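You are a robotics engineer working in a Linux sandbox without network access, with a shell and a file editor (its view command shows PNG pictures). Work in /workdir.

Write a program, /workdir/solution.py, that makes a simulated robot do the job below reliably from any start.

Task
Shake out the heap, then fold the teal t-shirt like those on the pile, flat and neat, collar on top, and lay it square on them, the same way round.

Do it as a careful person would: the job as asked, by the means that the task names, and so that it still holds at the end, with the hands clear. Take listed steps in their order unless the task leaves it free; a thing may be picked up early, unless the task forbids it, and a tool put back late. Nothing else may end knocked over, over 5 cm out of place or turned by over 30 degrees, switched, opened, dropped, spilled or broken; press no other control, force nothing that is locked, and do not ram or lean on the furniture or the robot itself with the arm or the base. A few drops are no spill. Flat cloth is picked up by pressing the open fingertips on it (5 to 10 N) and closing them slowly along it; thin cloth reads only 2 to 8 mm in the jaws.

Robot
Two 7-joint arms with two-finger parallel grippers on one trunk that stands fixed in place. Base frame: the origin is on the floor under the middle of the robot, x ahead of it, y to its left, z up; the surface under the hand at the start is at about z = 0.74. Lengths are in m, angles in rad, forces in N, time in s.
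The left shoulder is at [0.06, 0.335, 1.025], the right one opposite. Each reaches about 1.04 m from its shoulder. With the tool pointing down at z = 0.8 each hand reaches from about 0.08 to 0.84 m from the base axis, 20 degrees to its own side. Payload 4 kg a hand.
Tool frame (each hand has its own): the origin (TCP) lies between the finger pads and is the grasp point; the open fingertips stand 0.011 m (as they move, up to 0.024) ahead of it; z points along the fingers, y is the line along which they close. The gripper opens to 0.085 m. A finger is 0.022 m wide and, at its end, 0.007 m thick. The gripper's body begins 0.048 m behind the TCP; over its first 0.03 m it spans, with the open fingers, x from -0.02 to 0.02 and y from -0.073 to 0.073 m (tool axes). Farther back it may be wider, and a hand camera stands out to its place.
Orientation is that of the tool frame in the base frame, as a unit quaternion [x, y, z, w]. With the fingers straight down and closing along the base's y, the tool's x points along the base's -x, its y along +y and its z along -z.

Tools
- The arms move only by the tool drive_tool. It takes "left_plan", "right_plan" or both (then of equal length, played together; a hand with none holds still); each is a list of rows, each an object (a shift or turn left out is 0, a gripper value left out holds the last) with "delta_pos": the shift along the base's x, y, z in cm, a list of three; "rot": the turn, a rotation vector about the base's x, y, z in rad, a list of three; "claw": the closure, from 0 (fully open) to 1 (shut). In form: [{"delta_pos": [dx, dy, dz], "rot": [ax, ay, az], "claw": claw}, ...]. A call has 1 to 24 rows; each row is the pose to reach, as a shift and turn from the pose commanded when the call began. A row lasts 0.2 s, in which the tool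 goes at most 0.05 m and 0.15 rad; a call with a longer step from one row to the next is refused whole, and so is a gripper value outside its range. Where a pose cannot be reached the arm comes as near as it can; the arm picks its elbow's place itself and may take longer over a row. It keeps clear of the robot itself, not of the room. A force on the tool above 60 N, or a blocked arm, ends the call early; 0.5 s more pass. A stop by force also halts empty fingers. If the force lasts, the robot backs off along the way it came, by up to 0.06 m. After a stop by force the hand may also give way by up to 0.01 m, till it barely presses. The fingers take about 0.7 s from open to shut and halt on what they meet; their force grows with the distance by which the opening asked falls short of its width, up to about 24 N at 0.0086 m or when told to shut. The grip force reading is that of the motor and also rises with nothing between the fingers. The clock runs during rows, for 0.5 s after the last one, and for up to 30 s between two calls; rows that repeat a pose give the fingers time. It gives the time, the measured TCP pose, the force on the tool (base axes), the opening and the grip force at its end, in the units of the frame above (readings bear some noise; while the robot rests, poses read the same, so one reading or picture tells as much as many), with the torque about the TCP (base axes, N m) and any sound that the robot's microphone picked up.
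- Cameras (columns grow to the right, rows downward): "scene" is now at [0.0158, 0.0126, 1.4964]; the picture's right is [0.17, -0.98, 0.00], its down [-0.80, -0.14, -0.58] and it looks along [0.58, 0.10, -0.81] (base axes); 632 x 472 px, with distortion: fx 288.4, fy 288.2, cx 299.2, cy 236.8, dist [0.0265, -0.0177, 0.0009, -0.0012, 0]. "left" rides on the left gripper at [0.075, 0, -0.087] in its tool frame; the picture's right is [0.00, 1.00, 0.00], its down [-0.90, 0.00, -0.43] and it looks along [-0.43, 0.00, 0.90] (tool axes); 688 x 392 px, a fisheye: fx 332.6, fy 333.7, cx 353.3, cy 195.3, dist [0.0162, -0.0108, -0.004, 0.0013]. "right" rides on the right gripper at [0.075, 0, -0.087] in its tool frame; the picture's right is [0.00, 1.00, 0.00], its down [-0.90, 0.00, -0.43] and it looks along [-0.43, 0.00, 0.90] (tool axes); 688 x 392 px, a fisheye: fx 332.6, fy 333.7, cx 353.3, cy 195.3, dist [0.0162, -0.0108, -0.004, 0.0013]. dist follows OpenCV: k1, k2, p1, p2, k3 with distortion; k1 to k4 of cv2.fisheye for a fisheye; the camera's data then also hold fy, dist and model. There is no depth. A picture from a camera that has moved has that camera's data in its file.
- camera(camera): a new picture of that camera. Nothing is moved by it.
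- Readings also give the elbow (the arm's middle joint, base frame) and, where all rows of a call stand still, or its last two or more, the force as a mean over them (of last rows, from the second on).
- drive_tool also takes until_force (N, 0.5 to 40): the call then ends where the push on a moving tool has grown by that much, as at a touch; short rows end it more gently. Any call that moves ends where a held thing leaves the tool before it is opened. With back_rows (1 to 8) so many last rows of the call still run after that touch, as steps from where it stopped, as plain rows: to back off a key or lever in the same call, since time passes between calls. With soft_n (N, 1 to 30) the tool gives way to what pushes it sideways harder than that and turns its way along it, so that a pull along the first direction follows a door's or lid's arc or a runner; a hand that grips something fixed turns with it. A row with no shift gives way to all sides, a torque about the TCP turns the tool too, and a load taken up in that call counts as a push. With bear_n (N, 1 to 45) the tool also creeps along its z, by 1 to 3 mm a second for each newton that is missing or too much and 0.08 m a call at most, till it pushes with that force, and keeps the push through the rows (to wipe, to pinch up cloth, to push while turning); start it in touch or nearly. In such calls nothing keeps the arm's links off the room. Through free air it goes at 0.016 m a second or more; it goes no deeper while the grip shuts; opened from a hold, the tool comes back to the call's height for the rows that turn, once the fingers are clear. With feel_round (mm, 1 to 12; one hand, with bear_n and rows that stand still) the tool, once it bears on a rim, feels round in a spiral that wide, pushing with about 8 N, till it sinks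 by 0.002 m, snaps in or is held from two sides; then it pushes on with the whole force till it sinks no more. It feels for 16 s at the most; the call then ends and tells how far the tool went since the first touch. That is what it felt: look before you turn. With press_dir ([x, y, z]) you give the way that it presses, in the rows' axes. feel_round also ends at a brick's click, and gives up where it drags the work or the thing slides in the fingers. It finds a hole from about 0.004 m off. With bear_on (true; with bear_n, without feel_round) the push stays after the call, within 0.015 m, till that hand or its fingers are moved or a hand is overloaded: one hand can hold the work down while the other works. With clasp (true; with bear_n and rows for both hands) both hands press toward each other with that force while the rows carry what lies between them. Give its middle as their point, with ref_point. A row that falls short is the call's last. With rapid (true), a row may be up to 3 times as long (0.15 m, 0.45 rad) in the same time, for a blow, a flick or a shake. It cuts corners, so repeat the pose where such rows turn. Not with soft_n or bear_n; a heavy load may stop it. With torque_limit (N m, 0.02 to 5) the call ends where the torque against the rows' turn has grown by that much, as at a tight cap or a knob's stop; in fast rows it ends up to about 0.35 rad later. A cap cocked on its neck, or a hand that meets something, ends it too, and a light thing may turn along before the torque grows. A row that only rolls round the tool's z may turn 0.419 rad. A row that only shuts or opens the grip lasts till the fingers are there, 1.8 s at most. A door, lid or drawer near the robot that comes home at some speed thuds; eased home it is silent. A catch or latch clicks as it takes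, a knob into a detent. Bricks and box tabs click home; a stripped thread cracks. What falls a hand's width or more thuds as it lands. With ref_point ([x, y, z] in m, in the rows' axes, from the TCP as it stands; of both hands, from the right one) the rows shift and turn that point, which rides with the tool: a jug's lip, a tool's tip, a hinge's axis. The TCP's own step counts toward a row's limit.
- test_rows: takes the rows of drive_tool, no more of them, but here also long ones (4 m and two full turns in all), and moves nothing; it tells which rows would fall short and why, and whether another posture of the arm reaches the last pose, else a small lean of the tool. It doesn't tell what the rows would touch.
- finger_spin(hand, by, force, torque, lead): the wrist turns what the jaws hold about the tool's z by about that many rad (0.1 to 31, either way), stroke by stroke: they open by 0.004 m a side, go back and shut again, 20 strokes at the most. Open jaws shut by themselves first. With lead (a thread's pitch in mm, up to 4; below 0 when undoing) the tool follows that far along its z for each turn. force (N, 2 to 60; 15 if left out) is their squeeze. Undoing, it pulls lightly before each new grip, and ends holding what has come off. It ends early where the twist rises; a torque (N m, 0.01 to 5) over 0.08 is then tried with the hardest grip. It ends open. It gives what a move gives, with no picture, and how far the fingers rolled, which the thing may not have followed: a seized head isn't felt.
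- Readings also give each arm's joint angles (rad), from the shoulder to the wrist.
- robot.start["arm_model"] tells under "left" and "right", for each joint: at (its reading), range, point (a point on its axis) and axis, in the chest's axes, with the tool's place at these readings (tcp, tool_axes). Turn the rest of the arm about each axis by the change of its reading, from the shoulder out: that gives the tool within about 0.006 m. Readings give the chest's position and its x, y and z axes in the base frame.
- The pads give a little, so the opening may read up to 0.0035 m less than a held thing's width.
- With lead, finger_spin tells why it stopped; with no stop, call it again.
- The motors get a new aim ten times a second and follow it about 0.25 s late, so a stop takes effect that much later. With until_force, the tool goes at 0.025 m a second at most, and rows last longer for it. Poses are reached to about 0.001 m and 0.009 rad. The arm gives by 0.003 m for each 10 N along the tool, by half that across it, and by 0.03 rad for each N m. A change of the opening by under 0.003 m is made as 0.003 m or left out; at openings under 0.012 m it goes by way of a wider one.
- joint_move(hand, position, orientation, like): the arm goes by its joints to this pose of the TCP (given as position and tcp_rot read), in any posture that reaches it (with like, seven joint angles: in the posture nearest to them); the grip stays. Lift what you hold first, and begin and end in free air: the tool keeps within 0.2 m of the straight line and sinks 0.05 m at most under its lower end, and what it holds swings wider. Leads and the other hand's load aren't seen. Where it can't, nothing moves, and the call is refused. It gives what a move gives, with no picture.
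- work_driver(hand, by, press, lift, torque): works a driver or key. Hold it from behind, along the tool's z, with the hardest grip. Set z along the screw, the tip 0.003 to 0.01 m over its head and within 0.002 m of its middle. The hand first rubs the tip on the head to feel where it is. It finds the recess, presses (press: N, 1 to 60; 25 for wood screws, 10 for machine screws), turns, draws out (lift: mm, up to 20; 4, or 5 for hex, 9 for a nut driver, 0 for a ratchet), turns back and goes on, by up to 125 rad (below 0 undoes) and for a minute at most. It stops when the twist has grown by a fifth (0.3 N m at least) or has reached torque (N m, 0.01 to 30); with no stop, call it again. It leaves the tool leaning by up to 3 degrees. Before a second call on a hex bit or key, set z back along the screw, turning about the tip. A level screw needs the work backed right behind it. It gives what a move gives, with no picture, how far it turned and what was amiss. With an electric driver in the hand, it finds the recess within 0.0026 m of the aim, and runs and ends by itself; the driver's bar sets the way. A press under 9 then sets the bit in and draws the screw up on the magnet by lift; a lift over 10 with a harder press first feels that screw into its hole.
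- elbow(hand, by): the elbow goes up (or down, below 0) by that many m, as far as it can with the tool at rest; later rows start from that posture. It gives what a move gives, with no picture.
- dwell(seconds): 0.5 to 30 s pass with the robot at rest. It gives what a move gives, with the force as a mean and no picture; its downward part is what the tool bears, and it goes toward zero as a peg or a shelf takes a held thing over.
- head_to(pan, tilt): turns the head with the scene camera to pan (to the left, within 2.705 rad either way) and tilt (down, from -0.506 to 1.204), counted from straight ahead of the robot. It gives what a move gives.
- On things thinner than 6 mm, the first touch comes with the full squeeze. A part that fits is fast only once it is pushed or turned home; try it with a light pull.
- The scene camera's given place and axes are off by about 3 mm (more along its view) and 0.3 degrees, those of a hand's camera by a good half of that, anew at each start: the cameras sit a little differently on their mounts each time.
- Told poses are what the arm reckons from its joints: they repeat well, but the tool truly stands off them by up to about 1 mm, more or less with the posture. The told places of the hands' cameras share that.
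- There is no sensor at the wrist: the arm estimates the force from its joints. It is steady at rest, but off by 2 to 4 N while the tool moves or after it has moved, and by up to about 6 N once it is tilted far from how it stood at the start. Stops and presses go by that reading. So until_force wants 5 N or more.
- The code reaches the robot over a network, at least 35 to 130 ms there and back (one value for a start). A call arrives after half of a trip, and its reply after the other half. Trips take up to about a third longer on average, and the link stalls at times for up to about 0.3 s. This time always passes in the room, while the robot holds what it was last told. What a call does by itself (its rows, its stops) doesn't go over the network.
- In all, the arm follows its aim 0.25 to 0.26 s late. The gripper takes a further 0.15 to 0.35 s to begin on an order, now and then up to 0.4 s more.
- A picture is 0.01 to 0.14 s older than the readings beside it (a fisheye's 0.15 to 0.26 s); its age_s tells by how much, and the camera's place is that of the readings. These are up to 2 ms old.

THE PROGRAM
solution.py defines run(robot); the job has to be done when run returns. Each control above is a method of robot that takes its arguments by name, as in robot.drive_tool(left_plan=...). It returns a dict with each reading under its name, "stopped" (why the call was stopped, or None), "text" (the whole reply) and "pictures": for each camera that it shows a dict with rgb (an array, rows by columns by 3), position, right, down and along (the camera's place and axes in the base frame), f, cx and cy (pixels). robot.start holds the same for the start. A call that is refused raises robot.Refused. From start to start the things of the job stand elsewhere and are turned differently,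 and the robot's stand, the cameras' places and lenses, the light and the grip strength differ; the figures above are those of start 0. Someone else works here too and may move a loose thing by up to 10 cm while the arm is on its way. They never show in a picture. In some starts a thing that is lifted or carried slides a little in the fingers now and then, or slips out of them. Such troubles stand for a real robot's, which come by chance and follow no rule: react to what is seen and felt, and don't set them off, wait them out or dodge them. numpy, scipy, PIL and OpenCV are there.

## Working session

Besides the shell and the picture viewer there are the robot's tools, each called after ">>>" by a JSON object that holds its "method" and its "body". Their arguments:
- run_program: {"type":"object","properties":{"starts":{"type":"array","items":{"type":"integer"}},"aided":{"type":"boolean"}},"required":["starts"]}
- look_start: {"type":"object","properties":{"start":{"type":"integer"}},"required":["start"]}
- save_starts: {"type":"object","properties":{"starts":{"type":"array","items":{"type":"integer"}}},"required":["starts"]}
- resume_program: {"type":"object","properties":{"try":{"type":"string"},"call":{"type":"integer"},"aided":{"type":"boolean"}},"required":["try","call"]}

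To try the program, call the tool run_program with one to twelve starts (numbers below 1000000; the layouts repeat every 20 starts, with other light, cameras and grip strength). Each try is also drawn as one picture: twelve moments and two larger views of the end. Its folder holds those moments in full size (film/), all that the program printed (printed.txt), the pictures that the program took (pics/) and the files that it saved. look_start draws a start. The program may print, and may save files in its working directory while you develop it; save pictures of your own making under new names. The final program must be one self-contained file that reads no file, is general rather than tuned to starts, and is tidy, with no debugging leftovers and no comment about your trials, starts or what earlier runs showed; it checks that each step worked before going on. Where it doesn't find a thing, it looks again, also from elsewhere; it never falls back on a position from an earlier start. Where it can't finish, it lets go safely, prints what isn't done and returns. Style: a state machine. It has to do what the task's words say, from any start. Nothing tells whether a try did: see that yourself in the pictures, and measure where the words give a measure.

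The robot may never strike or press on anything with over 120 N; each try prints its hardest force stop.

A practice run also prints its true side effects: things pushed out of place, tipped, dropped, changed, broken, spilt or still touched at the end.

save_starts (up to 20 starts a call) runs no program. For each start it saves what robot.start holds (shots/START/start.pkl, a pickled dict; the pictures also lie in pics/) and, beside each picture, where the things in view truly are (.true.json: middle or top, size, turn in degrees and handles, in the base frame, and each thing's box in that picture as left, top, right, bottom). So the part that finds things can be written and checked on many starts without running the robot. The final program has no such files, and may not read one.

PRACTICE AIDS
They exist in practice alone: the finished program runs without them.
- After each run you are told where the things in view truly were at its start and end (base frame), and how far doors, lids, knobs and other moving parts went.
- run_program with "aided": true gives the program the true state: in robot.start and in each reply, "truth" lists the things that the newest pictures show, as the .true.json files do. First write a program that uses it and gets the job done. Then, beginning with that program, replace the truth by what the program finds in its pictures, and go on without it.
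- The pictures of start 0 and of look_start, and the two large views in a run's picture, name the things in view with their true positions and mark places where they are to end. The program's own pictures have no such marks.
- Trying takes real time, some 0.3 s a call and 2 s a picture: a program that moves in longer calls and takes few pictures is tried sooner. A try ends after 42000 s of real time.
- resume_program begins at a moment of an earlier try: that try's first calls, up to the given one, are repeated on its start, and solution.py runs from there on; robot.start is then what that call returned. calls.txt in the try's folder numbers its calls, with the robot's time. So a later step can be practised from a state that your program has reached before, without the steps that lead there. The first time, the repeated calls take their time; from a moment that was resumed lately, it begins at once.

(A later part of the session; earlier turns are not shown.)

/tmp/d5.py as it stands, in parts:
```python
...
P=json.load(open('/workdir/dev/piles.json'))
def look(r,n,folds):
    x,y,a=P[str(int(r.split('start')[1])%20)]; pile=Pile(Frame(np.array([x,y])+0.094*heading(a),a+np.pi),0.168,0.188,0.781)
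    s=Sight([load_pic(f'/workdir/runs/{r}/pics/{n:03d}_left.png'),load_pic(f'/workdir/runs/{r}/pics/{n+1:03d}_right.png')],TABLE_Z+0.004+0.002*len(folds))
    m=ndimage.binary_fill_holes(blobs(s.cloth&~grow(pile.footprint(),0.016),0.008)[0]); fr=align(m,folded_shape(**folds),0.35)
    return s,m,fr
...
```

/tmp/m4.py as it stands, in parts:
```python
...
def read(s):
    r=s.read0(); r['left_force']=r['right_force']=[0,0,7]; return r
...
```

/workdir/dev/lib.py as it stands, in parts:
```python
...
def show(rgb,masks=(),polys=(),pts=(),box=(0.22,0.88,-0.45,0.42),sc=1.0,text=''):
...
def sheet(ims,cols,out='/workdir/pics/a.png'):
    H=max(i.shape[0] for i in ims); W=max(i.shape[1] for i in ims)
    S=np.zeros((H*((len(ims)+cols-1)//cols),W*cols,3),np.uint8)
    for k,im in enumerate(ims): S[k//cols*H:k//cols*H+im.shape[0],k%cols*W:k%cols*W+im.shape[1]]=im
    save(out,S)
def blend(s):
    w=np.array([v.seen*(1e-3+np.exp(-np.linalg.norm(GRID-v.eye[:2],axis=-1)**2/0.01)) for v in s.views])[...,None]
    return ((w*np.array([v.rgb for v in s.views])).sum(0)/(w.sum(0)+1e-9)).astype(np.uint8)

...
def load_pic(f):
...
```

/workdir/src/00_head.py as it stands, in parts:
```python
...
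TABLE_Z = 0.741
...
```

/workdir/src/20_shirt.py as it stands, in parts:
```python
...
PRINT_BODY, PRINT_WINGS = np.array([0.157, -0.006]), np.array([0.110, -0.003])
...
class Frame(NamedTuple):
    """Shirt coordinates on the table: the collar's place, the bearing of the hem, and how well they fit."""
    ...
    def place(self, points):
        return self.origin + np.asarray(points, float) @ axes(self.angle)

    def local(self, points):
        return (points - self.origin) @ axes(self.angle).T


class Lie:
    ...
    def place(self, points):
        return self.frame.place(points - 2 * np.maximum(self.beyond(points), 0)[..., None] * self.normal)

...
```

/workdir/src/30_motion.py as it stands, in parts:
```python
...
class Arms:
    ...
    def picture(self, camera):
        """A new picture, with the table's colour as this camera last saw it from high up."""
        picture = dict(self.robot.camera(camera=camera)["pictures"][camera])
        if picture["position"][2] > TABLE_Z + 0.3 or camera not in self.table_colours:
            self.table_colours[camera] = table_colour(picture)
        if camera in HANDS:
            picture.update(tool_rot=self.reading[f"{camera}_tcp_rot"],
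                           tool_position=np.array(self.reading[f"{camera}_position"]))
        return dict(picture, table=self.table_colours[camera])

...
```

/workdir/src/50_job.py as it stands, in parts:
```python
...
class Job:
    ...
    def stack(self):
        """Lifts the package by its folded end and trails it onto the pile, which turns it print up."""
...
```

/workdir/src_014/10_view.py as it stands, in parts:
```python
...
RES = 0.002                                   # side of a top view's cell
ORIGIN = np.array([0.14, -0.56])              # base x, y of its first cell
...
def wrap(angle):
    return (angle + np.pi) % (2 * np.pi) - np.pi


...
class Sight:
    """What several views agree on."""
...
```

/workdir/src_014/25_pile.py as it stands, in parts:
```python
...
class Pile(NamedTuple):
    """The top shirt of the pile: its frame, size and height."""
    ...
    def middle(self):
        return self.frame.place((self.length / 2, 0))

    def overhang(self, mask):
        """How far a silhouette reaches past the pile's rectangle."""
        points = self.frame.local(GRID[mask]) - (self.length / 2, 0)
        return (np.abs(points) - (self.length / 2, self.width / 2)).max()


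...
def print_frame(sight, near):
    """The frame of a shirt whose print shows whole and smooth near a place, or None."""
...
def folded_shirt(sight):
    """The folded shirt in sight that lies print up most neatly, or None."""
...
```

>>> {"method": "run_program", "body": {"starts": [301,302,303,308,306,310,312,315,313,317,319,309], "aided": true}}

```text
start 301: the program ran to its end; ended at 733 s after 371 calls; force stops 0; side effects: none; picture: runs/022_start301/film.png
truly, at the start (base frame, m): teal t-shirt middle [0.545, 0.019, 0.774], its own corners (two of the hem, then the upper outer ends) [[0.449, -0.012, 0.743], [0.541, -0.016, 0.741], [0.614, -0.053, 0.744], [0.511, 0.115, 0.741]], the middle of its top edge [0.64, 0.06, 0.751], 23% lying open; pot saucer middle [0.567, 0.37, 0.749], turned -90.0 degrees
truly, at the end (base frame, m): teal t-shirt middle [0.731, -0.299, 0.795], its own corners (two of the hem, then the upper outer ends) [[0.811, -0.248, 0.79], [0.816, -0.325, 0.791], [0.751, -0.261, 0.79], [0.795, -0.304, 0.794]], the middle of its top edge [0.833, -0.285, 0.782], 28% lying open; folded teal t-shirt middle [0.739, -0.301, 0.77], turned -84.0 degrees; folded teal t-shirt middle [0.744, -0.293, 0.75], turned -86.0 degrees

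start 302: the program ran to its end; ended at 936 s after 463 calls; force stops 0; side effects: none; picture: runs/022_start302/film.png
truly, at the start (base frame, m): teal t-shirt middle [0.549, 0.041, 0.774], its own corners (two of the hem, then the upper outer ends) [[0.645, 0.072, 0.743], [0.553, 0.076, 0.741], [0.48, 0.113, 0.744], [0.583, -0.054, 0.741]], the middle of its top edge [0.454, 0.001, 0.751], 23% lying open; folded teal t-shirt middle [0.736, -0.221, 0.77], turned -83.0 degrees; folded teal t-shirt middle [0.741, -0.212, 0.75], turned -86.0 degrees; pot saucer middle [0.567, 0.37, 0.749], turned -90.0 degrees
truly, at the end (base frame, m): teal t-shirt middle [0.49, 0.198, 0.747], its own corners (two of the hem, then the upper outer ends) [[0.251, 0.26, 0.753], [0.473, 0.142, 0.741], [0.705, 0.299, 0.752], [0.385, 0.026, 0.745]], the middle of its top edge [0.606, 0.103, 0.743], 64% lying open; folded teal t-shirt middle [0.736, -0.221, 0.77], turned -83.0 degrees; folded teal t-shirt middle [0.741, -0.212, 0.75], turned -86.0 degrees
Not done: the shirt isn't folded nor laid neat and square on the pile (trying again didn't help).

start 303: the program ran to its end; ended at 232 s after 130 calls; force stops 0; side effects: none; picture: runs/022_start303/film.png
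truly, at the start (base frame, m): teal t-shirt middle [0.545, 0.019, 0.774], its own corners (two of the hem, then the upper outer ends) [[0.449, -0.012, 0.743], [0.541, -0.016, 0.741], [0.614, -0.053, 0.744], [0.511, 0.114, 0.741]], the middle of its top edge [0.64, 0.059, 0.751], 23% lying open; pot saucer middle [0.567, 0.37, 0.749], turned -90.0 degrees; folded teal t-shirt middle [0.709, -0.304, 0.77], turned -75.0 degrees
truly, at the end (base frame, m): teal t-shirt middle [0.696, -0.309, 0.796], its own corners (two of the hem, then the upper outer ends) [[0.773, -0.267, 0.788], [0.792, -0.336, 0.79], [0.718, -0.359, 0.79], [0.685, -0.282, 0.79]], the middle of its top edge [0.791, -0.288, 0.782], 28% lying open; folded teal t-shirt middle [0.709, -0.304, 0.77], turned -75.0 degrees; folded teal t-shirt middle [0.712, -0.294, 0.75], turned -78.0 degrees

start 308: the program ran to its end; ended at 303 s after 153 calls; force stops 0; side effects: none; picture: runs/022_start308/film.png
truly, at the start (base frame, m): teal t-shirt middle [0.549, 0.041, 0.774], its own corners (two of the hem, then the upper outer ends) [[0.645, 0.073, 0.743], [0.553, 0.076, 0.741], [0.48, 0.113, 0.744], [0.583, -0.054, 0.741]], the middle of its top edge [0.454, 0.001, 0.751], 23% lying open; pot saucer middle [0.567, 0.37, 0.749], turned -90.0 degrees; folded teal t-shirt middle [0.735, -0.282, 0.77], turned -88.0 degrees; folded teal t-shirt middle [0.741, -0.277, 0.75], turned -91.0 degrees; can pot middle [0.567, 0.47, 0.767], turned -90.0 degrees; tea towel middle [0.74, 0.455, 0.767], its own corners [[0.644, 0.533, 0.755], [0.723, 0.523, 0.766], [0.829, 0.35, 0.755], [0.7, 0.516, 0.791]], 19% lying open; coir block middle [0.567, 0.555, 0.772], turned -90.0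 degrees
truly, at the end (base frame, m): teal t-shirt middle [0.727, -0.287, 0.796], its own corners (two of the hem, then the upper outer ends) [[0.81, -0.241, 0.787], [0.813, -0.315, 0.79], [0.732, -0.29, 0.785], [0.771, -0.311, 0.802]], the middle of its top edge [0.823, -0.278, 0.782], 27% lying open; folded teal t-shirt middle [0.735, -0.282, 0.77], turned -88.0 degrees; folded teal t-shirt middle [0.741, -0.277, 0.75], turned -91.0 degrees

start 306: the program ran to its end; ended at 307 s after 158 calls; force stops 0; side effects: none; picture: runs/022_start306/film.png
truly, at the start (base frame, m): teal t-shirt middle [0.545, 0.019, 0.774], its own corners (two of the hem, then the upper outer ends) [[0.449, -0.012, 0.743], [0.541, -0.016, 0.741], [0.614, -0.053, 0.744], [0.511, 0.115, 0.741]], the middle of its top edge [0.64, 0.06, 0.751], 23% lying open; folded teal t-shirt middle [0.668, -0.225, 0.77], turned -62.0 degrees; folded teal t-shirt middle [0.669, -0.217, 0.75], turned -64.0 degrees; pot saucer middle [0.567, 0.37, 0.749], turned -90.0 degrees
truly, at the end (base frame, m): teal t-shirt middle [0.659, -0.235, 0.796], its own corners (two of the hem, then the upper outer ends) [[0.7, -0.183, 0.793], [0.745, -0.232, 0.792], [0.67, -0.246, 0.786], [0.654, -0.205, 0.801]], the middle of its top edge [0.743, -0.183, 0.782], 27% lying open; folded teal t-shirt middle [0.668, -0.225, 0.77], turned -62.0 degrees; folded teal t-shirt middle [0.669, -0.217, 0.75], turned -64.0 degrees; pot saucer middle [0.567, 0.37, 0.749], turned -90.0 degrees

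start 310: the program ran to its end; ended at 953 s after 448 calls; force stops 0; side effects: none; picture: runs/022_start310/film.png
truly, at the start (base frame, m): teal t-shirt middle [0.549, 0.041, 0.774], its own corners (two of the hem, then the upper outer ends) [[0.645, 0.073, 0.743], [0.553, 0.076, 0.741], [0.48, 0.113, 0.744], [0.583, -0.054, 0.741]], the middle of its top edge [0.454, 0.001, 0.751], 23% lying open; folded teal t-shirt middle [0.608, -0.286, 0.77], turned -68.0 degrees; folded teal t-shirt middle [0.61, -0.276, 0.75], turned -71.0 degrees; pot saucer middle [0.567, 0.37, 0.749], turned -90.0 degrees
truly, at the end (base frame, m): teal t-shirt middle [0.468, 0.175, 0.746], its own corners (two of the hem, then the upper outer ends) [[0.288, 0.026, 0.742], [0.56, -0.023, 0.752], [0.609, 0.276, 0.741], [0.279, 0.249, 0.749]], the middle of its top edge [0.508, 0.194, 0.746], 70% lying open; folded teal t-shirt middle [0.608, -0.286, 0.77], turned -68.0 degrees; folded teal t-shirt middle [0.61, -0.276, 0.75], turned -71.0 degrees
Not done: the shirt isn't folded nor laid neat and square on the pile (trying again didn't help).

start 312: the program ran to its end; ended at 265 s after 134 calls; force stops 0; side effects: none; picture: runs/022_start312/film.png
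truly, at the start (base frame, m): teal t-shirt middle [0.549, 0.041, 0.774], its own corners (two of the hem, then the upper outer ends) [[0.645, 0.073, 0.743], [0.553, 0.076, 0.741], [0.48, 0.113, 0.744], [0.583, -0.054, 0.741]], the middle of its top edge [0.454, 0.001, 0.751], 23% lying open; pot saucer middle [0.567, 0.37, 0.749], turned -90.0 degrees; folded teal t-shirt middle [0.605, -0.268, 0.77], turned -118.0 degrees; folded teal t-shirt middle [0.607, -0.265, 0.75], turned -121.0 degrees; can pot middle [0.567, 0.47, 0.767], turned -90.0 degrees; tea towel middle [0.74, 0.455, 0.767], its own corners [[0.644, 0.533, 0.755], [0.723, 0.523, 0.766], [0.829, 0.35, 0.755], [0.7, 0.516, 0.791]], 19% lying open; coir block middle [0.567, 0.555, 0.772], turned -90.0 degrees
truly, at the end (base frame, m): teal t-shirt middle [0.598, -0.262, 0.795], its own corners (two of the hem, then the upper outer ends) [[0.692, -0.272, 0.79], [0.646, -0.345, 0.786], [0.638, -0.248, 0.794], [0.631, -0.317, 0.802]], the middle of its top edge [0.691, -0.305, 0.782], 28% lying open; folded teal t-shirt middle [0.605, -0.268, 0.77], turned -118.0 degrees; folded teal t-shirt middle [0.607, -0.265, 0.75], turned -121.0 degrees

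start 315: the program ran to its end; ended at 566 s after 429 calls; force stops 3, the hardest at 82 N; side effects: shirt on the floor; picture: runs/022_start315/film.png
truly, at the start (base frame, m): teal t-shirt middle [0.545, 0.019, 0.774], its own corners (two of the hem, then the upper outer ends) [[0.449, -0.012, 0.743], [0.541, -0.016, 0.741], [0.614, -0.053, 0.744], [0.511, 0.114, 0.741]], the middle of its top edge [0.64, 0.059, 0.751], 23% lying open; pot saucer middle [0.567, 0.37, 0.749], turned -90.0 degrees; can pot middle [0.567, 0.47, 0.767], turned -90.0 degrees; folded teal t-shirt middle [0.675, -0.258, 0.77], turned -69.0 degrees; coir block middle [0.567, 0.555, 0.772], turned -90.0 degrees; folded teal t-shirt middle [0.677, -0.248, 0.75], turned -72.0 degrees
truly, at the end (base frame, m): teal t-shirt middle [0.23, 0.089, 0.033], its own corners (two of the hem, then the upper outer ends) [[0.327, 0.186, 0.004], [0.32, 0.016, 0.002], [0.241, -0.014, 0.007], [0.188, 0.259, 0.004]], the middle of its top edge [0.126, 0.083, 0.083], 37% lying open; pot saucer middle [0.567, 0.37, 0.749], turned -90.0 degrees
Not done: the shirt isn't folded nor laid neat and square on the pile (a hand didn't get to its place (stopped in row 12 (left hand): the force on the tool passed its limit at 60 N (the readings are from after the stop); the commanded pose is now the measured one)).

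start 313: the program ran to its end; ended at 456 s after 369 calls; force stops 0; side effects: shirt on the floor; picture: runs/022_start313/film.png
truly, at the start (base frame, m): teal t-shirt middle [0.549, 0.041, 0.774], its own corners (two of the hem, then the upper outer ends) [[0.645, 0.073, 0.743], [0.553, 0.076, 0.741], [0.48, 0.113, 0.744], [0.583, -0.054, 0.741]], the middle of its top edge [0.454, 0.001, 0.751], 23% lying open; pot saucer middle [0.567, 0.37, 0.749], turned -90.0 degrees; can pot middle [0.567, 0.47, 0.767], turned -90.0 degrees; coir block middle [0.567, 0.555, 0.772], turned -90.0 degrees; bee pick middle [0.567, 0.625, 0.794], turned -90.0 degrees; tea towel middle [0.74, 0.455, 0.767], its own corners [[0.644, 0.533, 0.755], [0.723, 0.523, 0.766], [0.829, 0.35, 0.755], [0.7, 0.516, 0.791]], 19% lying open; folded teal t-shirt middle [0.699, -0.262, 0.77], turned -88.0 degrees; gift tray middle [0.737, 0.48, 0.752], turned -90.0 degrees; folded teal t-shirt middle [0.705, -0.257, 0.75], turned -91.0 degrees
truly, at the end (base frame, m): teal t-shirt middle [0.275, -0.096, 0.02], its own corners (two of the hem, then the upper outer ends) [[0.205, -0.146, 0.041], [0.216, -0.256, 0.007], [0.264, -0.177, 0.001], [0.424, -0.061, 0.001]], the middle of its top edge [0.242, -0.017, 0.014], 29% lying open; pot saucer middle [0.567, 0.37, 0.749], turned -90.0 degrees
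Not done: the shirt isn't folded nor laid neat and square on the pile (trying again didn't help).
While letting go: the cloth isn't in the fingers.

start 317: the program ran to its end; ended at 495 s after 377 calls; force stops 0; side effects: shirt on the floor; picture: runs/022_start317/film.png
truly, at the start (base frame, m): teal t-shirt middle [0.549, 0.041, 0.774], its own corners (two of the hem, then the upper outer ends) [[0.645, 0.073, 0.743], [0.553, 0.076, 0.741], [0.48, 0.113, 0.744], [0.583, -0.054, 0.741]], the middle of its top edge [0.454, 0.001, 0.751], 23% lying open; folded teal t-shirt middle [0.694, -0.324, 0.77], turned -98.0 degrees; folded teal t-shirt middle [0.699, -0.32, 0.75], turned -101.0 degrees; pot saucer middle [0.567, 0.37, 0.749], turned -90.0 degrees; can pot middle [0.567, 0.47, 0.767], turned -90.0 degrees; coir block middle [0.567, 0.555, 0.772], turned -90.0 degrees
truly, at the end (base frame, m): teal t-shirt middle [0.284, -0.085, 0.022], its own corners (two of the hem, then the upper outer ends) [[0.254, -0.145, 0.017], [0.11, -0.173, 0.058], [0.28, -0.232, 0.001], [0.365, 0.073, 0.012]], the middle of its top edge [0.375, -0.066, 0.002], 38% lying open; pot saucer middle [0.567, 0.37, 0.749], turned -90.0 degrees
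Not done: the shirt isn't folded nor laid neat and square on the pile (trying again didn't help).
While letting go: the cloth isn't in the fingers.

start 319: the program ran to its end; ended at 578 s after 293 calls; force stops 0; side effects: none; picture: runs/022_start319/film.png
truly, at the start (base frame, m): teal t-shirt middle [0.545, 0.019, 0.774], its own corners (two of the hem, then the upper outer ends) [[0.449, -0.012, 0.743], [0.541, -0.016, 0.741], [0.614, -0.053, 0.744], [0.511, 0.115, 0.741]], the middle of its top edge [0.64, 0.06, 0.751], 23% lying open; folded teal t-shirt middle [0.598, -0.277, 0.77], turned -60.0 degrees; folded teal t-shirt middle [0.598, -0.27, 0.75], turned -63.0 degrees; pot saucer middle [0.567, 0.37, 0.749], turned -90.0 degrees
truly, at the end (base frame, m): teal t-shirt middle [0.59, -0.284, 0.795], its own corners (two of the hem, then the upper outer ends) [[0.649, -0.222, 0.782], [0.677, -0.298, 0.788], [0.605, -0.245, 0.797], [0.645, -0.296, 0.795]], the middle of its top edge [0.677, -0.219, 0.782], 29% lying open; folded teal t-shirt middle [0.598, -0.277, 0.77], turned -60.0 degrees; folded teal t-shirt middle [0.598, -0.27, 0.75], turned -63.0 degrees

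start 309: the program ran to its end; ended at 606 s after 305 calls; force stops 0; side effects: none; picture: runs/022_start309/film.png
truly, at the start (base frame, m): teal t-shirt middle [0.549, 0.041, 0.774], its own corners (two of the hem, then the upper outer ends) [[0.645, 0.073, 0.743], [0.553, 0.076, 0.741], [0.48, 0.113, 0.744], [0.583, -0.054, 0.741]], the middle of its top edge [0.454, 0.001, 0.751], 23% lying open; pot saucer middle [0.567, 0.37, 0.749], turned -90.0 degrees; can pot middle [0.567, 0.47, 0.767], turned -90.0 degrees; folded teal t-shirt middle [0.68, -0.242, 0.77], turned -107.0 degrees; folded teal t-shirt middle [0.684, -0.239, 0.75], turned -110.0 degrees; coir block middle [0.567, 0.555, 0.772], turned -90.0 degrees; tea towel middle [0.74, 0.455, 0.767], its own corners [[0.644, 0.533, 0.755], [0.723, 0.523, 0.766], [0.829, 0.35, 0.755], [0.7, 0.516, 0.791]], 19% lying open; bee pick middle [0.567, 0.625, 0.794], turned -90.0 degrees
truly, at the end (base frame, m): teal t-shirt middle [0.679, -0.236, 0.795], its own corners (two of the hem, then the upper outer ends) [[0.767, -0.222, 0.784], [0.735, -0.325, 0.786], [0.722, -0.221, 0.79], [0.738, -0.24, 0.787]], the middle of its top edge [0.781, -0.246, 0.782], 27% lying open; folded teal t-shirt middle [0.68, -0.242, 0.77], turned -107.0 degrees; folded teal t-shirt middle [0.684, -0.239, 0.75], turned -110.0 degrees
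```

```bash
cd /workdir && cp solution_014.py solution.py; for r in runs/022_*; do echo $r $(grep -E "^mess|^-> |^TROUBLE|^MESS" $r/log.txt | sed -e 's/->  //' -e 's/EXAMINE//' -e 's/TROUBLE in \([a-z_]*\) \(.\{0,22\}\).*/[\1:\2]/' -e 's/_OUT//' | tr '\n' ' ' | tr -s ' ' | cut -c1-520); done
```

```text
runs/022_start301 mess top SHAKE MESS shake_out SHAKE SHAKE LAY FOLD_SIDE FOLD_SIDE FOLD_HEM STACK CHECK DRAW SHAKE SHAKE DRAW SHAKE SHAKE LAY SHAKE SHAKE LAY FOLD_SIDE FOLD_SIDE FOLD_HEM STACK CHECK DONE
runs/022_start302 mess top SHAKE MESS shake_out SHAKE SHAKE LAY FOLD_SIDE FOLD_SIDE FOLD_HEM STACK CHECK DRAW SHAKE SHAKE SHAKE SHAKE SHAKE SHAKE SHAKE LAY FOLD_SIDE FOLD_SIDE FOLD_HEM STACK CHECK DRAW SHAKE SHAKE DRAW SHAKE DONE
runs/022_start303 mess tip SHAKE MESS shake_out SHAKE LAY FOLD_SIDE FOLD_SIDE FOLD_HEM STACK CHECK DONE
runs/022_start306 mess drop SHAKE MESS shake [shake_out:the cloth isn't in the] SHAKE SHAKE LAY FOLD_SIDE FOLD_SIDE FOLD_HEM STACK CHECK DONE
runs/022_start308 mess tip SHAKE MESS shake_out SHAKE SHAKE LAY FOLD_SIDE FOLD_SIDE FOLD_HEM STACK CHECK DONE
runs/022_start309 mess redo SHAKE LAY FOLD_SIDE FOLD_SIDE FOLD_HEM STACK CHECK MESS check DONE SHAKE SHAKE SHAKE SHAKE DRAW SHAKE LAY FOLD_SIDE FOLD_SIDE FOLD_HEM STACK CHECK DONE
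runs/022_start310 mess drop SHAKE MESS shake [shake_out:the cloth isn't in the] SHAKE SHAKE SHAKE SHAKE SHAKE SHAKE SHAKE SHAKE LAY FOLD_SIDE FOLD_SIDE FOLD_HEM STACK CHECK DRAW SHAKE SHAKE DRAW SHAKE SHAKE LAY LAY [lay_out:a hand didn't get to i] [recover:a hand didn't get to i] SHAKE SHAKE LAY DONE
runs/022_start312 mess drop SHAKE MESS shake [shake_out:the cloth isn't in the] SHAKE LAY FOLD_SIDE FOLD_SIDE FOLD_HEM STACK CHECK DONE
runs/022_start313 mess one SHAKE LAY MESS lay_out MESS trail CHECK CHECK CHECK CHECK CHECK CHECK CHECK CHECK CHECK CHECK CHECK CHECK CHECK CHECK CHECK CHECK CHECK CHECK CHECK CHECK CHECK CHECK CHECK CHECK DONE
runs/022_start315 mess one [survey:the pile is nowhere to] SURVEY [survey:the pile is nowhere to] SURVEY [survey:the pile is nowhere to] SURVEY [survey:the pile is nowhere to] SURVEY [survey:the pile is nowhere to] SURVEY [survey:the pile is nowhere to] SURVEY [survey:the pile is nowhere to] SURVEY [survey:the pile is nowhere to] SURVEY [survey:the pile is nowhere to] SURVEY [survey:the pile is nowhere to] SURVEY DRAW SHAKE SHAKE LAY MESS lay_out MESS trail SHAKE DRAW [draw_out:a hand didn't get to i] [recover:the cloth isn't in the
runs/022_start317 mess one SHAKE LAY MESS lay_out MESS trail CHECK CHECK CHECK CHECK CHECK CHECK CHECK CHECK CHECK CHECK CHECK CHECK CHECK CHECK CHECK CHECK CHECK CHECK CHECK CHECK CHECK CHECK CHECK CHECK DONE
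runs/022_start319 mess redo SHAKE LAY FOLD_SIDE FOLD_SIDE FOLD_HEM STACK CHECK MESS check DONE SHAKE SHAKE SHAKE SHAKE LAY FOLD_SIDE FOLD_SIDE FOLD_HEM STACK CHECK DONE
```

```bash
cd /workdir && for n in 313 315; do echo == $n; awk '/MESS trail/{f=1} f&&c++<26' runs/022_start$n/log.txt | sed -e 's/ g[0-9]* ey[-0-9.]* j7 [-0-9.]*//g' -e 's/ real.*//' -e 's/truth own.*centre \(\[[^]]*\]\).*/centre \1/' | cut -c1-190; grep -B7 "MESS trail" runs/022_start$n/log.txt | grep "^#" | sed -e 's/ g[0-9]* ey[-0-9.]* j7 [-0-9.]*//g' -e 's/ real.*//'; done
```

```text
== 313
MESS trail
#33 let_go/drive t=97.3 L p[0.165 0.094 1.104] F[-1.  1.  0.] o0.0403 R p[ 0.257 -0.159  1.105] F[-4. -1.  1.] o0.0028
    centre [0.242, -0.163, 0.838]
->  EXAMINE
== after lay_out {'pile': Pile(frame=Frame(origin=array([ 0.796, -0.258]), angle=np.float64(-3.0975449448047847), match=np.float64(0.9221275345283573)), width=0.16387219300312883, length=0.1
#34 aim_cameras/drive t=100.2 L p[0.42  0.211 1.131] F[ 0. -0.  0.] o0.0847 R p[ 0.42  -0.049  1.13 ] F[-0.  0.  0.] o0.0851
    centre [0.275, -0.096, 0.02]
#35 aim_cameras/drive t=102.5 L p[0.63  0.149 1.13 ] F[ 1. -1. -0.] o0.0847 R p[ 0.63  -0.111  1.13 ] F[-1. -3.  2.] o0.0851
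    centre [0.275, -0.096, 0.02]
#36 aim_cameras/drive t=105.1 L p[0.349 0.33  1.13 ] F[ 1. -1.  0.] o0.0847 R p[0.349 0.07  1.129] F[-2. -0.  3.] o0.0851
->  CHECK
== after examine {'pile': Pile(frame=Frame(origin=array([ 0.796, -0.258]), angle=np.float64(-3.0975449448047847), match=np.float64(0.9221275345283573)), width=0.16387219300312883, length=0.1
#37 aim_cameras/drive t=108.0 L p[0.571 0.13  1.03 ] F[ 1. -0. -0.] o0.0847 R p[ 0.57 -0.13  1.03] F[-2. -2.  1.] o0.0851
#38 aim_cameras/drive t=110.3 L p[ 0.613 -0.001  1.05 ] F[ 1. -0. -0.] o0.0847 R p[ 0.654 -0.261  1.01 ] F[-1. -1.  3.] o0.0851
->  EXAMINE
== after check {'pile': Pile(frame=Frame(origin=array([ 0.796, -0.258]), angle=np.float64(-3.0975449448047847), match=np.float64(0.9221275345283573)), width=0.16387219300312883, length=0.185
#39 aim_cameras/drive t=113.8 L p[0.421 0.209 1.13 ] F[ 0. -1.  0.] o0.0847 R p[ 0.42  -0.051  1.13 ] F[-0. -1.  1.] o0.0851
#40 aim_cameras/drive t=116.7 L p[0.629 0.15  1.13 ] F[-1. -1.  0.] o0.0847 R p[ 0.629 -0.11   1.13 ] F[-2. -2.  2.] o0.0851
#41 aim_cameras/drive t=120.0 L p[0.35  0.33  1.131] F[-0. -0.  1.] o0.0847 R p[0.351 0.069 1.13 ] F[-1. -2.  3.] o0.0851
->  CHECK
== after examine {'pile': Pile(frame=Frame(origin=array([ 0.796, -0.258]), angle=np.float64(-3.0975449448047847), match=np.float64(0.9221275345283573)), width=0.16387219300312883, length=0.1
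#42 aim_cameras/drive t=122.8 L p[0.57 0.13 1.03] F[0. 0. 0.] o0.0847 R p[ 0.57  -0.13   1.031] F[-2.  0.  3.] o0.0851
#43 aim_cameras/drive t=125.2 L p[ 0.613 -0.002  1.051] F[ 1.  0. -0.] o0.0847 R p[ 0.653 -0.261  1.01 ] F[-2.  0.  2.] o0.0851
->  EXAMINE
== after check {'pile': Pile(frame=Frame(origin=array([ 0.796, -0.258]), angle=np.float64(-3.0975449448047847), match=np.float64(0.9221275345283573)), width=0.16387219300312883, length=0.185
#44 aim_cameras/drive t=127.9 L p[0.42 0.21 1.13] F[ 1. -1.  0.] o0.0847 R p[ 0.42 -0.05  1.13] F[-2. -0. -0.] o0.0851
#30 lay_out/drive t=91.9 L p[0.433 0.217 1.156] F[ 2. -1. -1.] o0.0024 R p[ 0.526 -0.037  1.155] F[-3.  1.  0.] o0.0028
#31 lay_out/drive t=94.2 L p[0.164 0.094 1.153] F[ 0. -0. -0.] o0.0024 R p[ 0.257 -0.16   1.155] F[-2. -0.  1.] o0.0028
#32 lay_out/drive t=95.1 L p[0.165 0.094 1.105] F[-1. -1. -0.] o0.0024 R p[ 0.257 -0.159  1.104] F[-4. -0.  1.] o0.0028
== 315
MESS trail
#182 let_go/drive t=451.0 L p[0.164 0.099 1.105] F[-0. -1. -2.] o0.0023 R p[ 0.257 -0.156  1.104] F[ 1. -1. -1.] o0.0396
    centre [0.177, 0.084, 0.845]
->  EXAMINE
== after lay_out {'pile': Pile(frame=Frame(origin=array([ 0.763, -0.227]), angle=np.float64(-2.792635956403301), match=np.float64(0.9261981770067627)), width=0.16468940341974236, length=0.18
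#183 aim_cameras/drive t=455.0 L p[0.42  0.209 1.13 ] F[ 0. -2. -1.] o0.0848 R p[ 0.42  -0.049  1.13 ] F[1. 0. 0.] o0.0848
    centre [0.23, 0.089, 0.033]
#184 aim_cameras/drive t=457.4 L p[0.63 0.15 1.13] F[-0. -2. -3.] o0.0848 R p[ 0.63  -0.111  1.13 ] F[1. 1. 0.] o0.0848
#185 aim_cameras/drive t=460.2 L p[0.35 0.33 1.13] F[-0. -2. -1.] o0.0848 R p[0.35 0.07 1.13] F[ 0. -0. -0.] o0.0848
#186 raise_elbows/elbow t=461.4 L p[0.35 0.33 1.13] F[ 1. -2. -2.] o0.0848 R p[0.35 0.07 1.13] F[ 0. -0. -0.] o0.0848
->  SHAKE_OUT
== after examine {'pile': Pile(frame=Frame(origin=array([ 0.763, -0.227]), angle=np.float64(-2.792635956403301), match=np.float64(0.9261981770067627)), width=0.16468940341974236, length=0.18
#187 aim_cameras/drive t=464.5 L p[0.63 0.15 1.13] F[-0. -1. -0.] o0.0848 R p[ 0.631 -0.11   1.131] F[0. 0. 1.] o0.0848
->  DRAW_OUT
== after shake_out {'pile': Pile(frame=Frame(origin=array([ 0.763, -0.227]), angle=np.float64(-2.792635956403301), match=np.float64(0.9261981770067627)), width=0.16468940341974236, length=0.
#188 park/drive t=466.8 L p[0.63 0.15 1.13] F[-1. -1. -1.] o0.0848 R p[ 0.619 -0.32   1.065] F[1. 0. 1.] o0.0300
#189 hover/drive t=469.8 L p[0.983 0.259 0.959] F[-2. -1.  2.] o0.0592 R p[ 0.62  -0.32   1.064] F[ 1. -1.  0.] o0.0300
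   !! stopped stopped in row 12 (left hand): the force on the tool passed its limit at 81 N (the readings are from after the stop); the commanded pose is now the me
TROUBLE in draw_out a hand didn't get to its place (stopped in row 12 (left hand): the force on the tool passed its limit at 81 N (the readings are from after the stop); the commanded pose i
== after draw_out {'pile': Pile(frame=Frame(origin=array([ 0.763, -0.227]), angle=np.float64(-2.792635956403301), match=np.float64(0.9261981770067627)), width=0.16468940341974236, length=0.1
#190 release/drive t=471.7 L p[0.984 0.262 1.01 ] F[-1. -1.  1.] o0.0304 R p[ 0.619 -0.32   1.064] F[ 0. -2.  1.] o0.0300
#191 park/drive t=475.1 L p[0.5   0.449 1.062] F[ 0. -1. -2.] o0.0304 R p[ 0.62  -0.32   1.064] F[ 1. -1. -1.] o0.0300
#192 trail_alone/drive t=480.0 L p[0.5   0.449 1.062] F[-0. -0. -2.] o0.0304 R p[0.419 0.271 1.231] F[ 0. -1.  1.] o0.0000
TROUBLE in recover the cloth isn't in the fingers
== after recover {'pile': Pile(frame=Frame(origin=array([ 0.763, -0.227]), angle=np.float64(-2.792635956403301), match=np.float64(0.9261981770067627)), width=0.16468940341974236, length=0.18
#193 release/drive t=481.9 L p[0.5   0.449 1.112] F[ 0. -3. -1.] o0.0304 R p[0.417 0.27  1.279] F[0. 1. 2.] o0.0300
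#179 lay_out/drive t=445.6 L p[0.434 0.216 1.155] F[ 1. -4.  0.] o0.0023 R p[ 0.527 -0.036  1.156] F[0. 1. 1.] o0.0029
#180 lay_out/drive t=447.9 L p[0.165 0.098 1.154] F[ 1. -2. -1.] o0.0023 R p[ 0.256 -0.156  1.154] F[ 1.  0. -1.] o0.0029
#181 lay_out/drive t=448.9 L p[0.165 0.098 1.105] F[ 0. -2. -1.] o0.0023 R p[ 0.258 -0.156  1.105] F[ 0.  0. -1.] o0.0029
```

```bash
cd /workdir && grep -E "print_frame|^TROUBLE|^-> " runs/022_start315/log.txt | head -16 | cut -c1-170; python - <<'E'
exec(open('/workdir/dev/lib.py').read())
import json
r='runs/022_start315'
fs=[f for f in sorted(glob.glob(r+'/pics/*.png')) if 0<int(f.split('/')[-1][:3])<40]
print([f.split('/')[-1] for f in fs])
pics=[load_pic(f) for f in fs[:6]]
for p in pics: print(p['position'],p['table'])
s=Sight(pics[:4],TABLE_Z+0.035); pile=folded_shirt(s); print(pile)
ims=[show(v.rgb,masks=[v.cloth,v.masks['white'],v.masks['orange']],box=(0.25,1.05,-0.5,0.45),sc=0.6) for v in Sight(pics,TABLE_Z+0.035).views]
sheet(ims,3)
E
```

```text
TROUBLE in survey the pile is nowhere to be seen
->  SURVEY
TROUBLE in survey the pile is nowhere to be seen
->  SURVEY
TROUBLE in survey the pile is nowhere to be seen
->  SURVEY
TROUBLE in survey the pile is nowhere to be seen
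->  SURVEY
TROUBLE in survey the pile is nowhere to be seen
->  SURVEY
TROUBLE in survey the pile is nowhere to be seen
->  SURVEY
TROUBLE in survey the pile is nowhere to be seen
->  SURVEY
TROUBLE in survey the pile is nowhere to be seen
->  SURVEY
['006_left.png', '007_right.png', '009_left.png', '010_right.png', '014_right.png', '015_left.png', '017_left.png', '018_right.png', '022_right.png', '023_left.png', '025_left.png', '026_right.png', '030_right.png', '031_left.png', '037_left.png', '038_right.png']
[0.439 0.159 1.242] [ 0.115 -0.174  4.997]
[ 0.44  -0.101  1.243] [ 0.241 -0.084  5.112]
[0.66  0.131 1.241] [ 0.118 -0.18   4.868]
[ 0.66  -0.13   1.241] [ 0.238 -0.081  5.1  ]
[ 0.658 -0.253  1.121] [-0.093 -0.269  5.05 ]
[0.619 0.008 1.161] [ 0.116 -0.175  4.99 ]
Pile(frame=Frame(origin=array([ 0.764, -0.219]), angle=np.float64(-2.7756545011614273), match=np.float64(0.9178674351585014)), width=0.17295876742702254, length=0.1838516367281833, top=0.776)
```

View /workdir/pics/a.png

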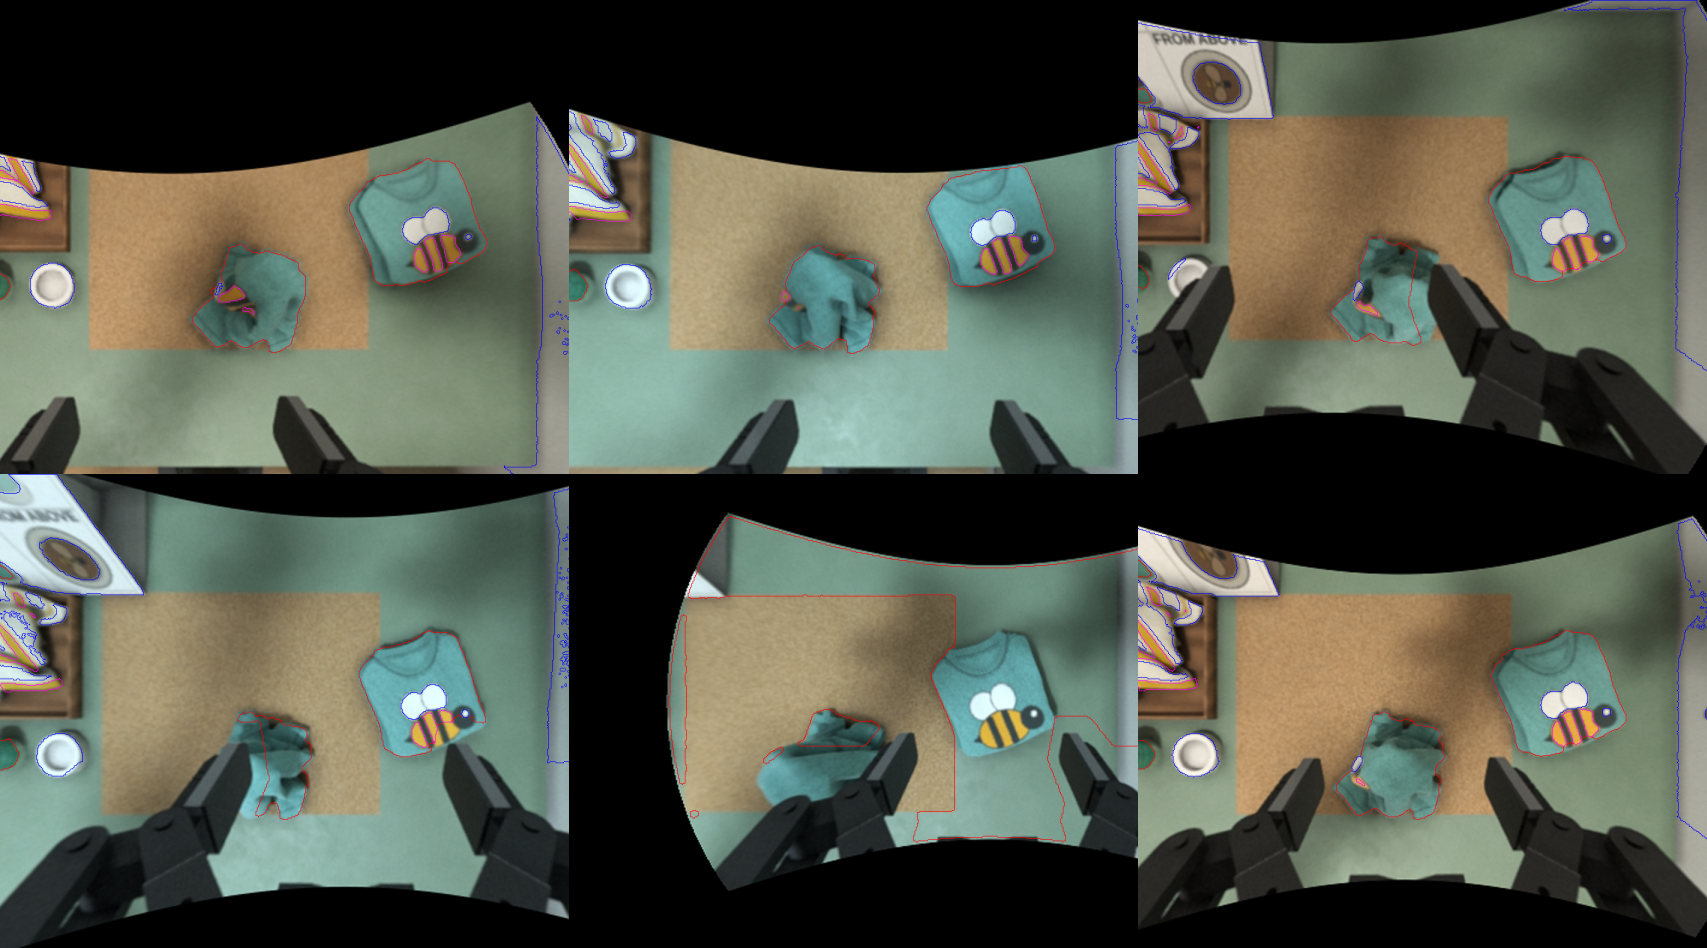

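```bash
cd /workdir && cat > /tmp/k1.py <<'E'
import sys,glob,pickle,json
exec(open('/workdir/dev/lib.py').read())
exec(open('/tmp/d5.py').read().split("def look")[0]); 
def straight(rgb,frame,u0,u1,w,st=0.0016):
    g=np.stack(np.meshgrid(np.arange(u0,u1,st),np.arange(-w,w,st),indexing='ij'),-1)
    c=((frame.place(g)-ORIGIN)/RES).astype(np.float32)
    return cv2.remap(rgb,c[...,1],c[...,0],cv2.INTER_CUBIC)
ims=[]
for r in sys.argv[1:]:
    r,*which=r.split(':')
    S=[pickle.load(open(f,'rb')) for f in sorted(glob.glob(f'/workdir/runs/{r}/s*.pkl'))]
    checks=[i for i,s in enumerate(S) if s['tag']=='after check']
    for n,i in enumerate(checks):
        if which and str(n) not in which[0]: continue
        ex=[s for s in S[:i] if s['tag']=='after examine'][-4:]
        for s in ex:
            fr=Frame(*s['frame']); im=straight(blend(Sight(s['pictures'][:2],s['z'])),fr,-0.03,0.41,0.23); cv2.putText(im,'%s %.2f'%(r[-3:],fr.match),(3,14),0,0.5,(255,0,0),2); ims.append(im)
        s=S[i]; pile=Pile(Frame(*s['pile'][0]),*s['pile'][1:])
        im=straight(Sight(s['pictures'],s['z']).views[0].rgb,pile.frame,-0.04,0.235,0.144,0.001)
        cv2.rectangle(im,(int(144-pile.width*500),40),(int(144+pile.width*500),int(40+pile.length*1000)),(255,0,0),1)
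        pf=print_frame(Sight(s['pictures'],pile.top+0.027),pile.middle())
        t='over %.3f'%pile.overhang(s['mask'])+(' off %s turn %.2f'%(np.round(pile.frame.local(pf.place(PRINT_BODY+(0.006,0)))-PRINT_BODY,3),wrap(pf.angle-pile.frame.angle)) if pf else ' no print')
        print(r,n,t); cv2.putText(im,t[:10],(3,14),0,0.5,(255,0,0),2); ims.append(im)
sheet(ims,5)
E
python /tmp/k1.py 022_start301:0 022_start302 022_start310
```

```text
022_start301 0 over 0.012 off [-0.02  -0.014] turn -0.01
022_start302 0 over 0.005 off [-0.02  -0.005] turn 0.00
022_start302 1 over 0.010 off [-0.019 -0.006] turn -0.00
022_start310 0 over 0.007 off [-0.021 -0.005] turn -0.01
```

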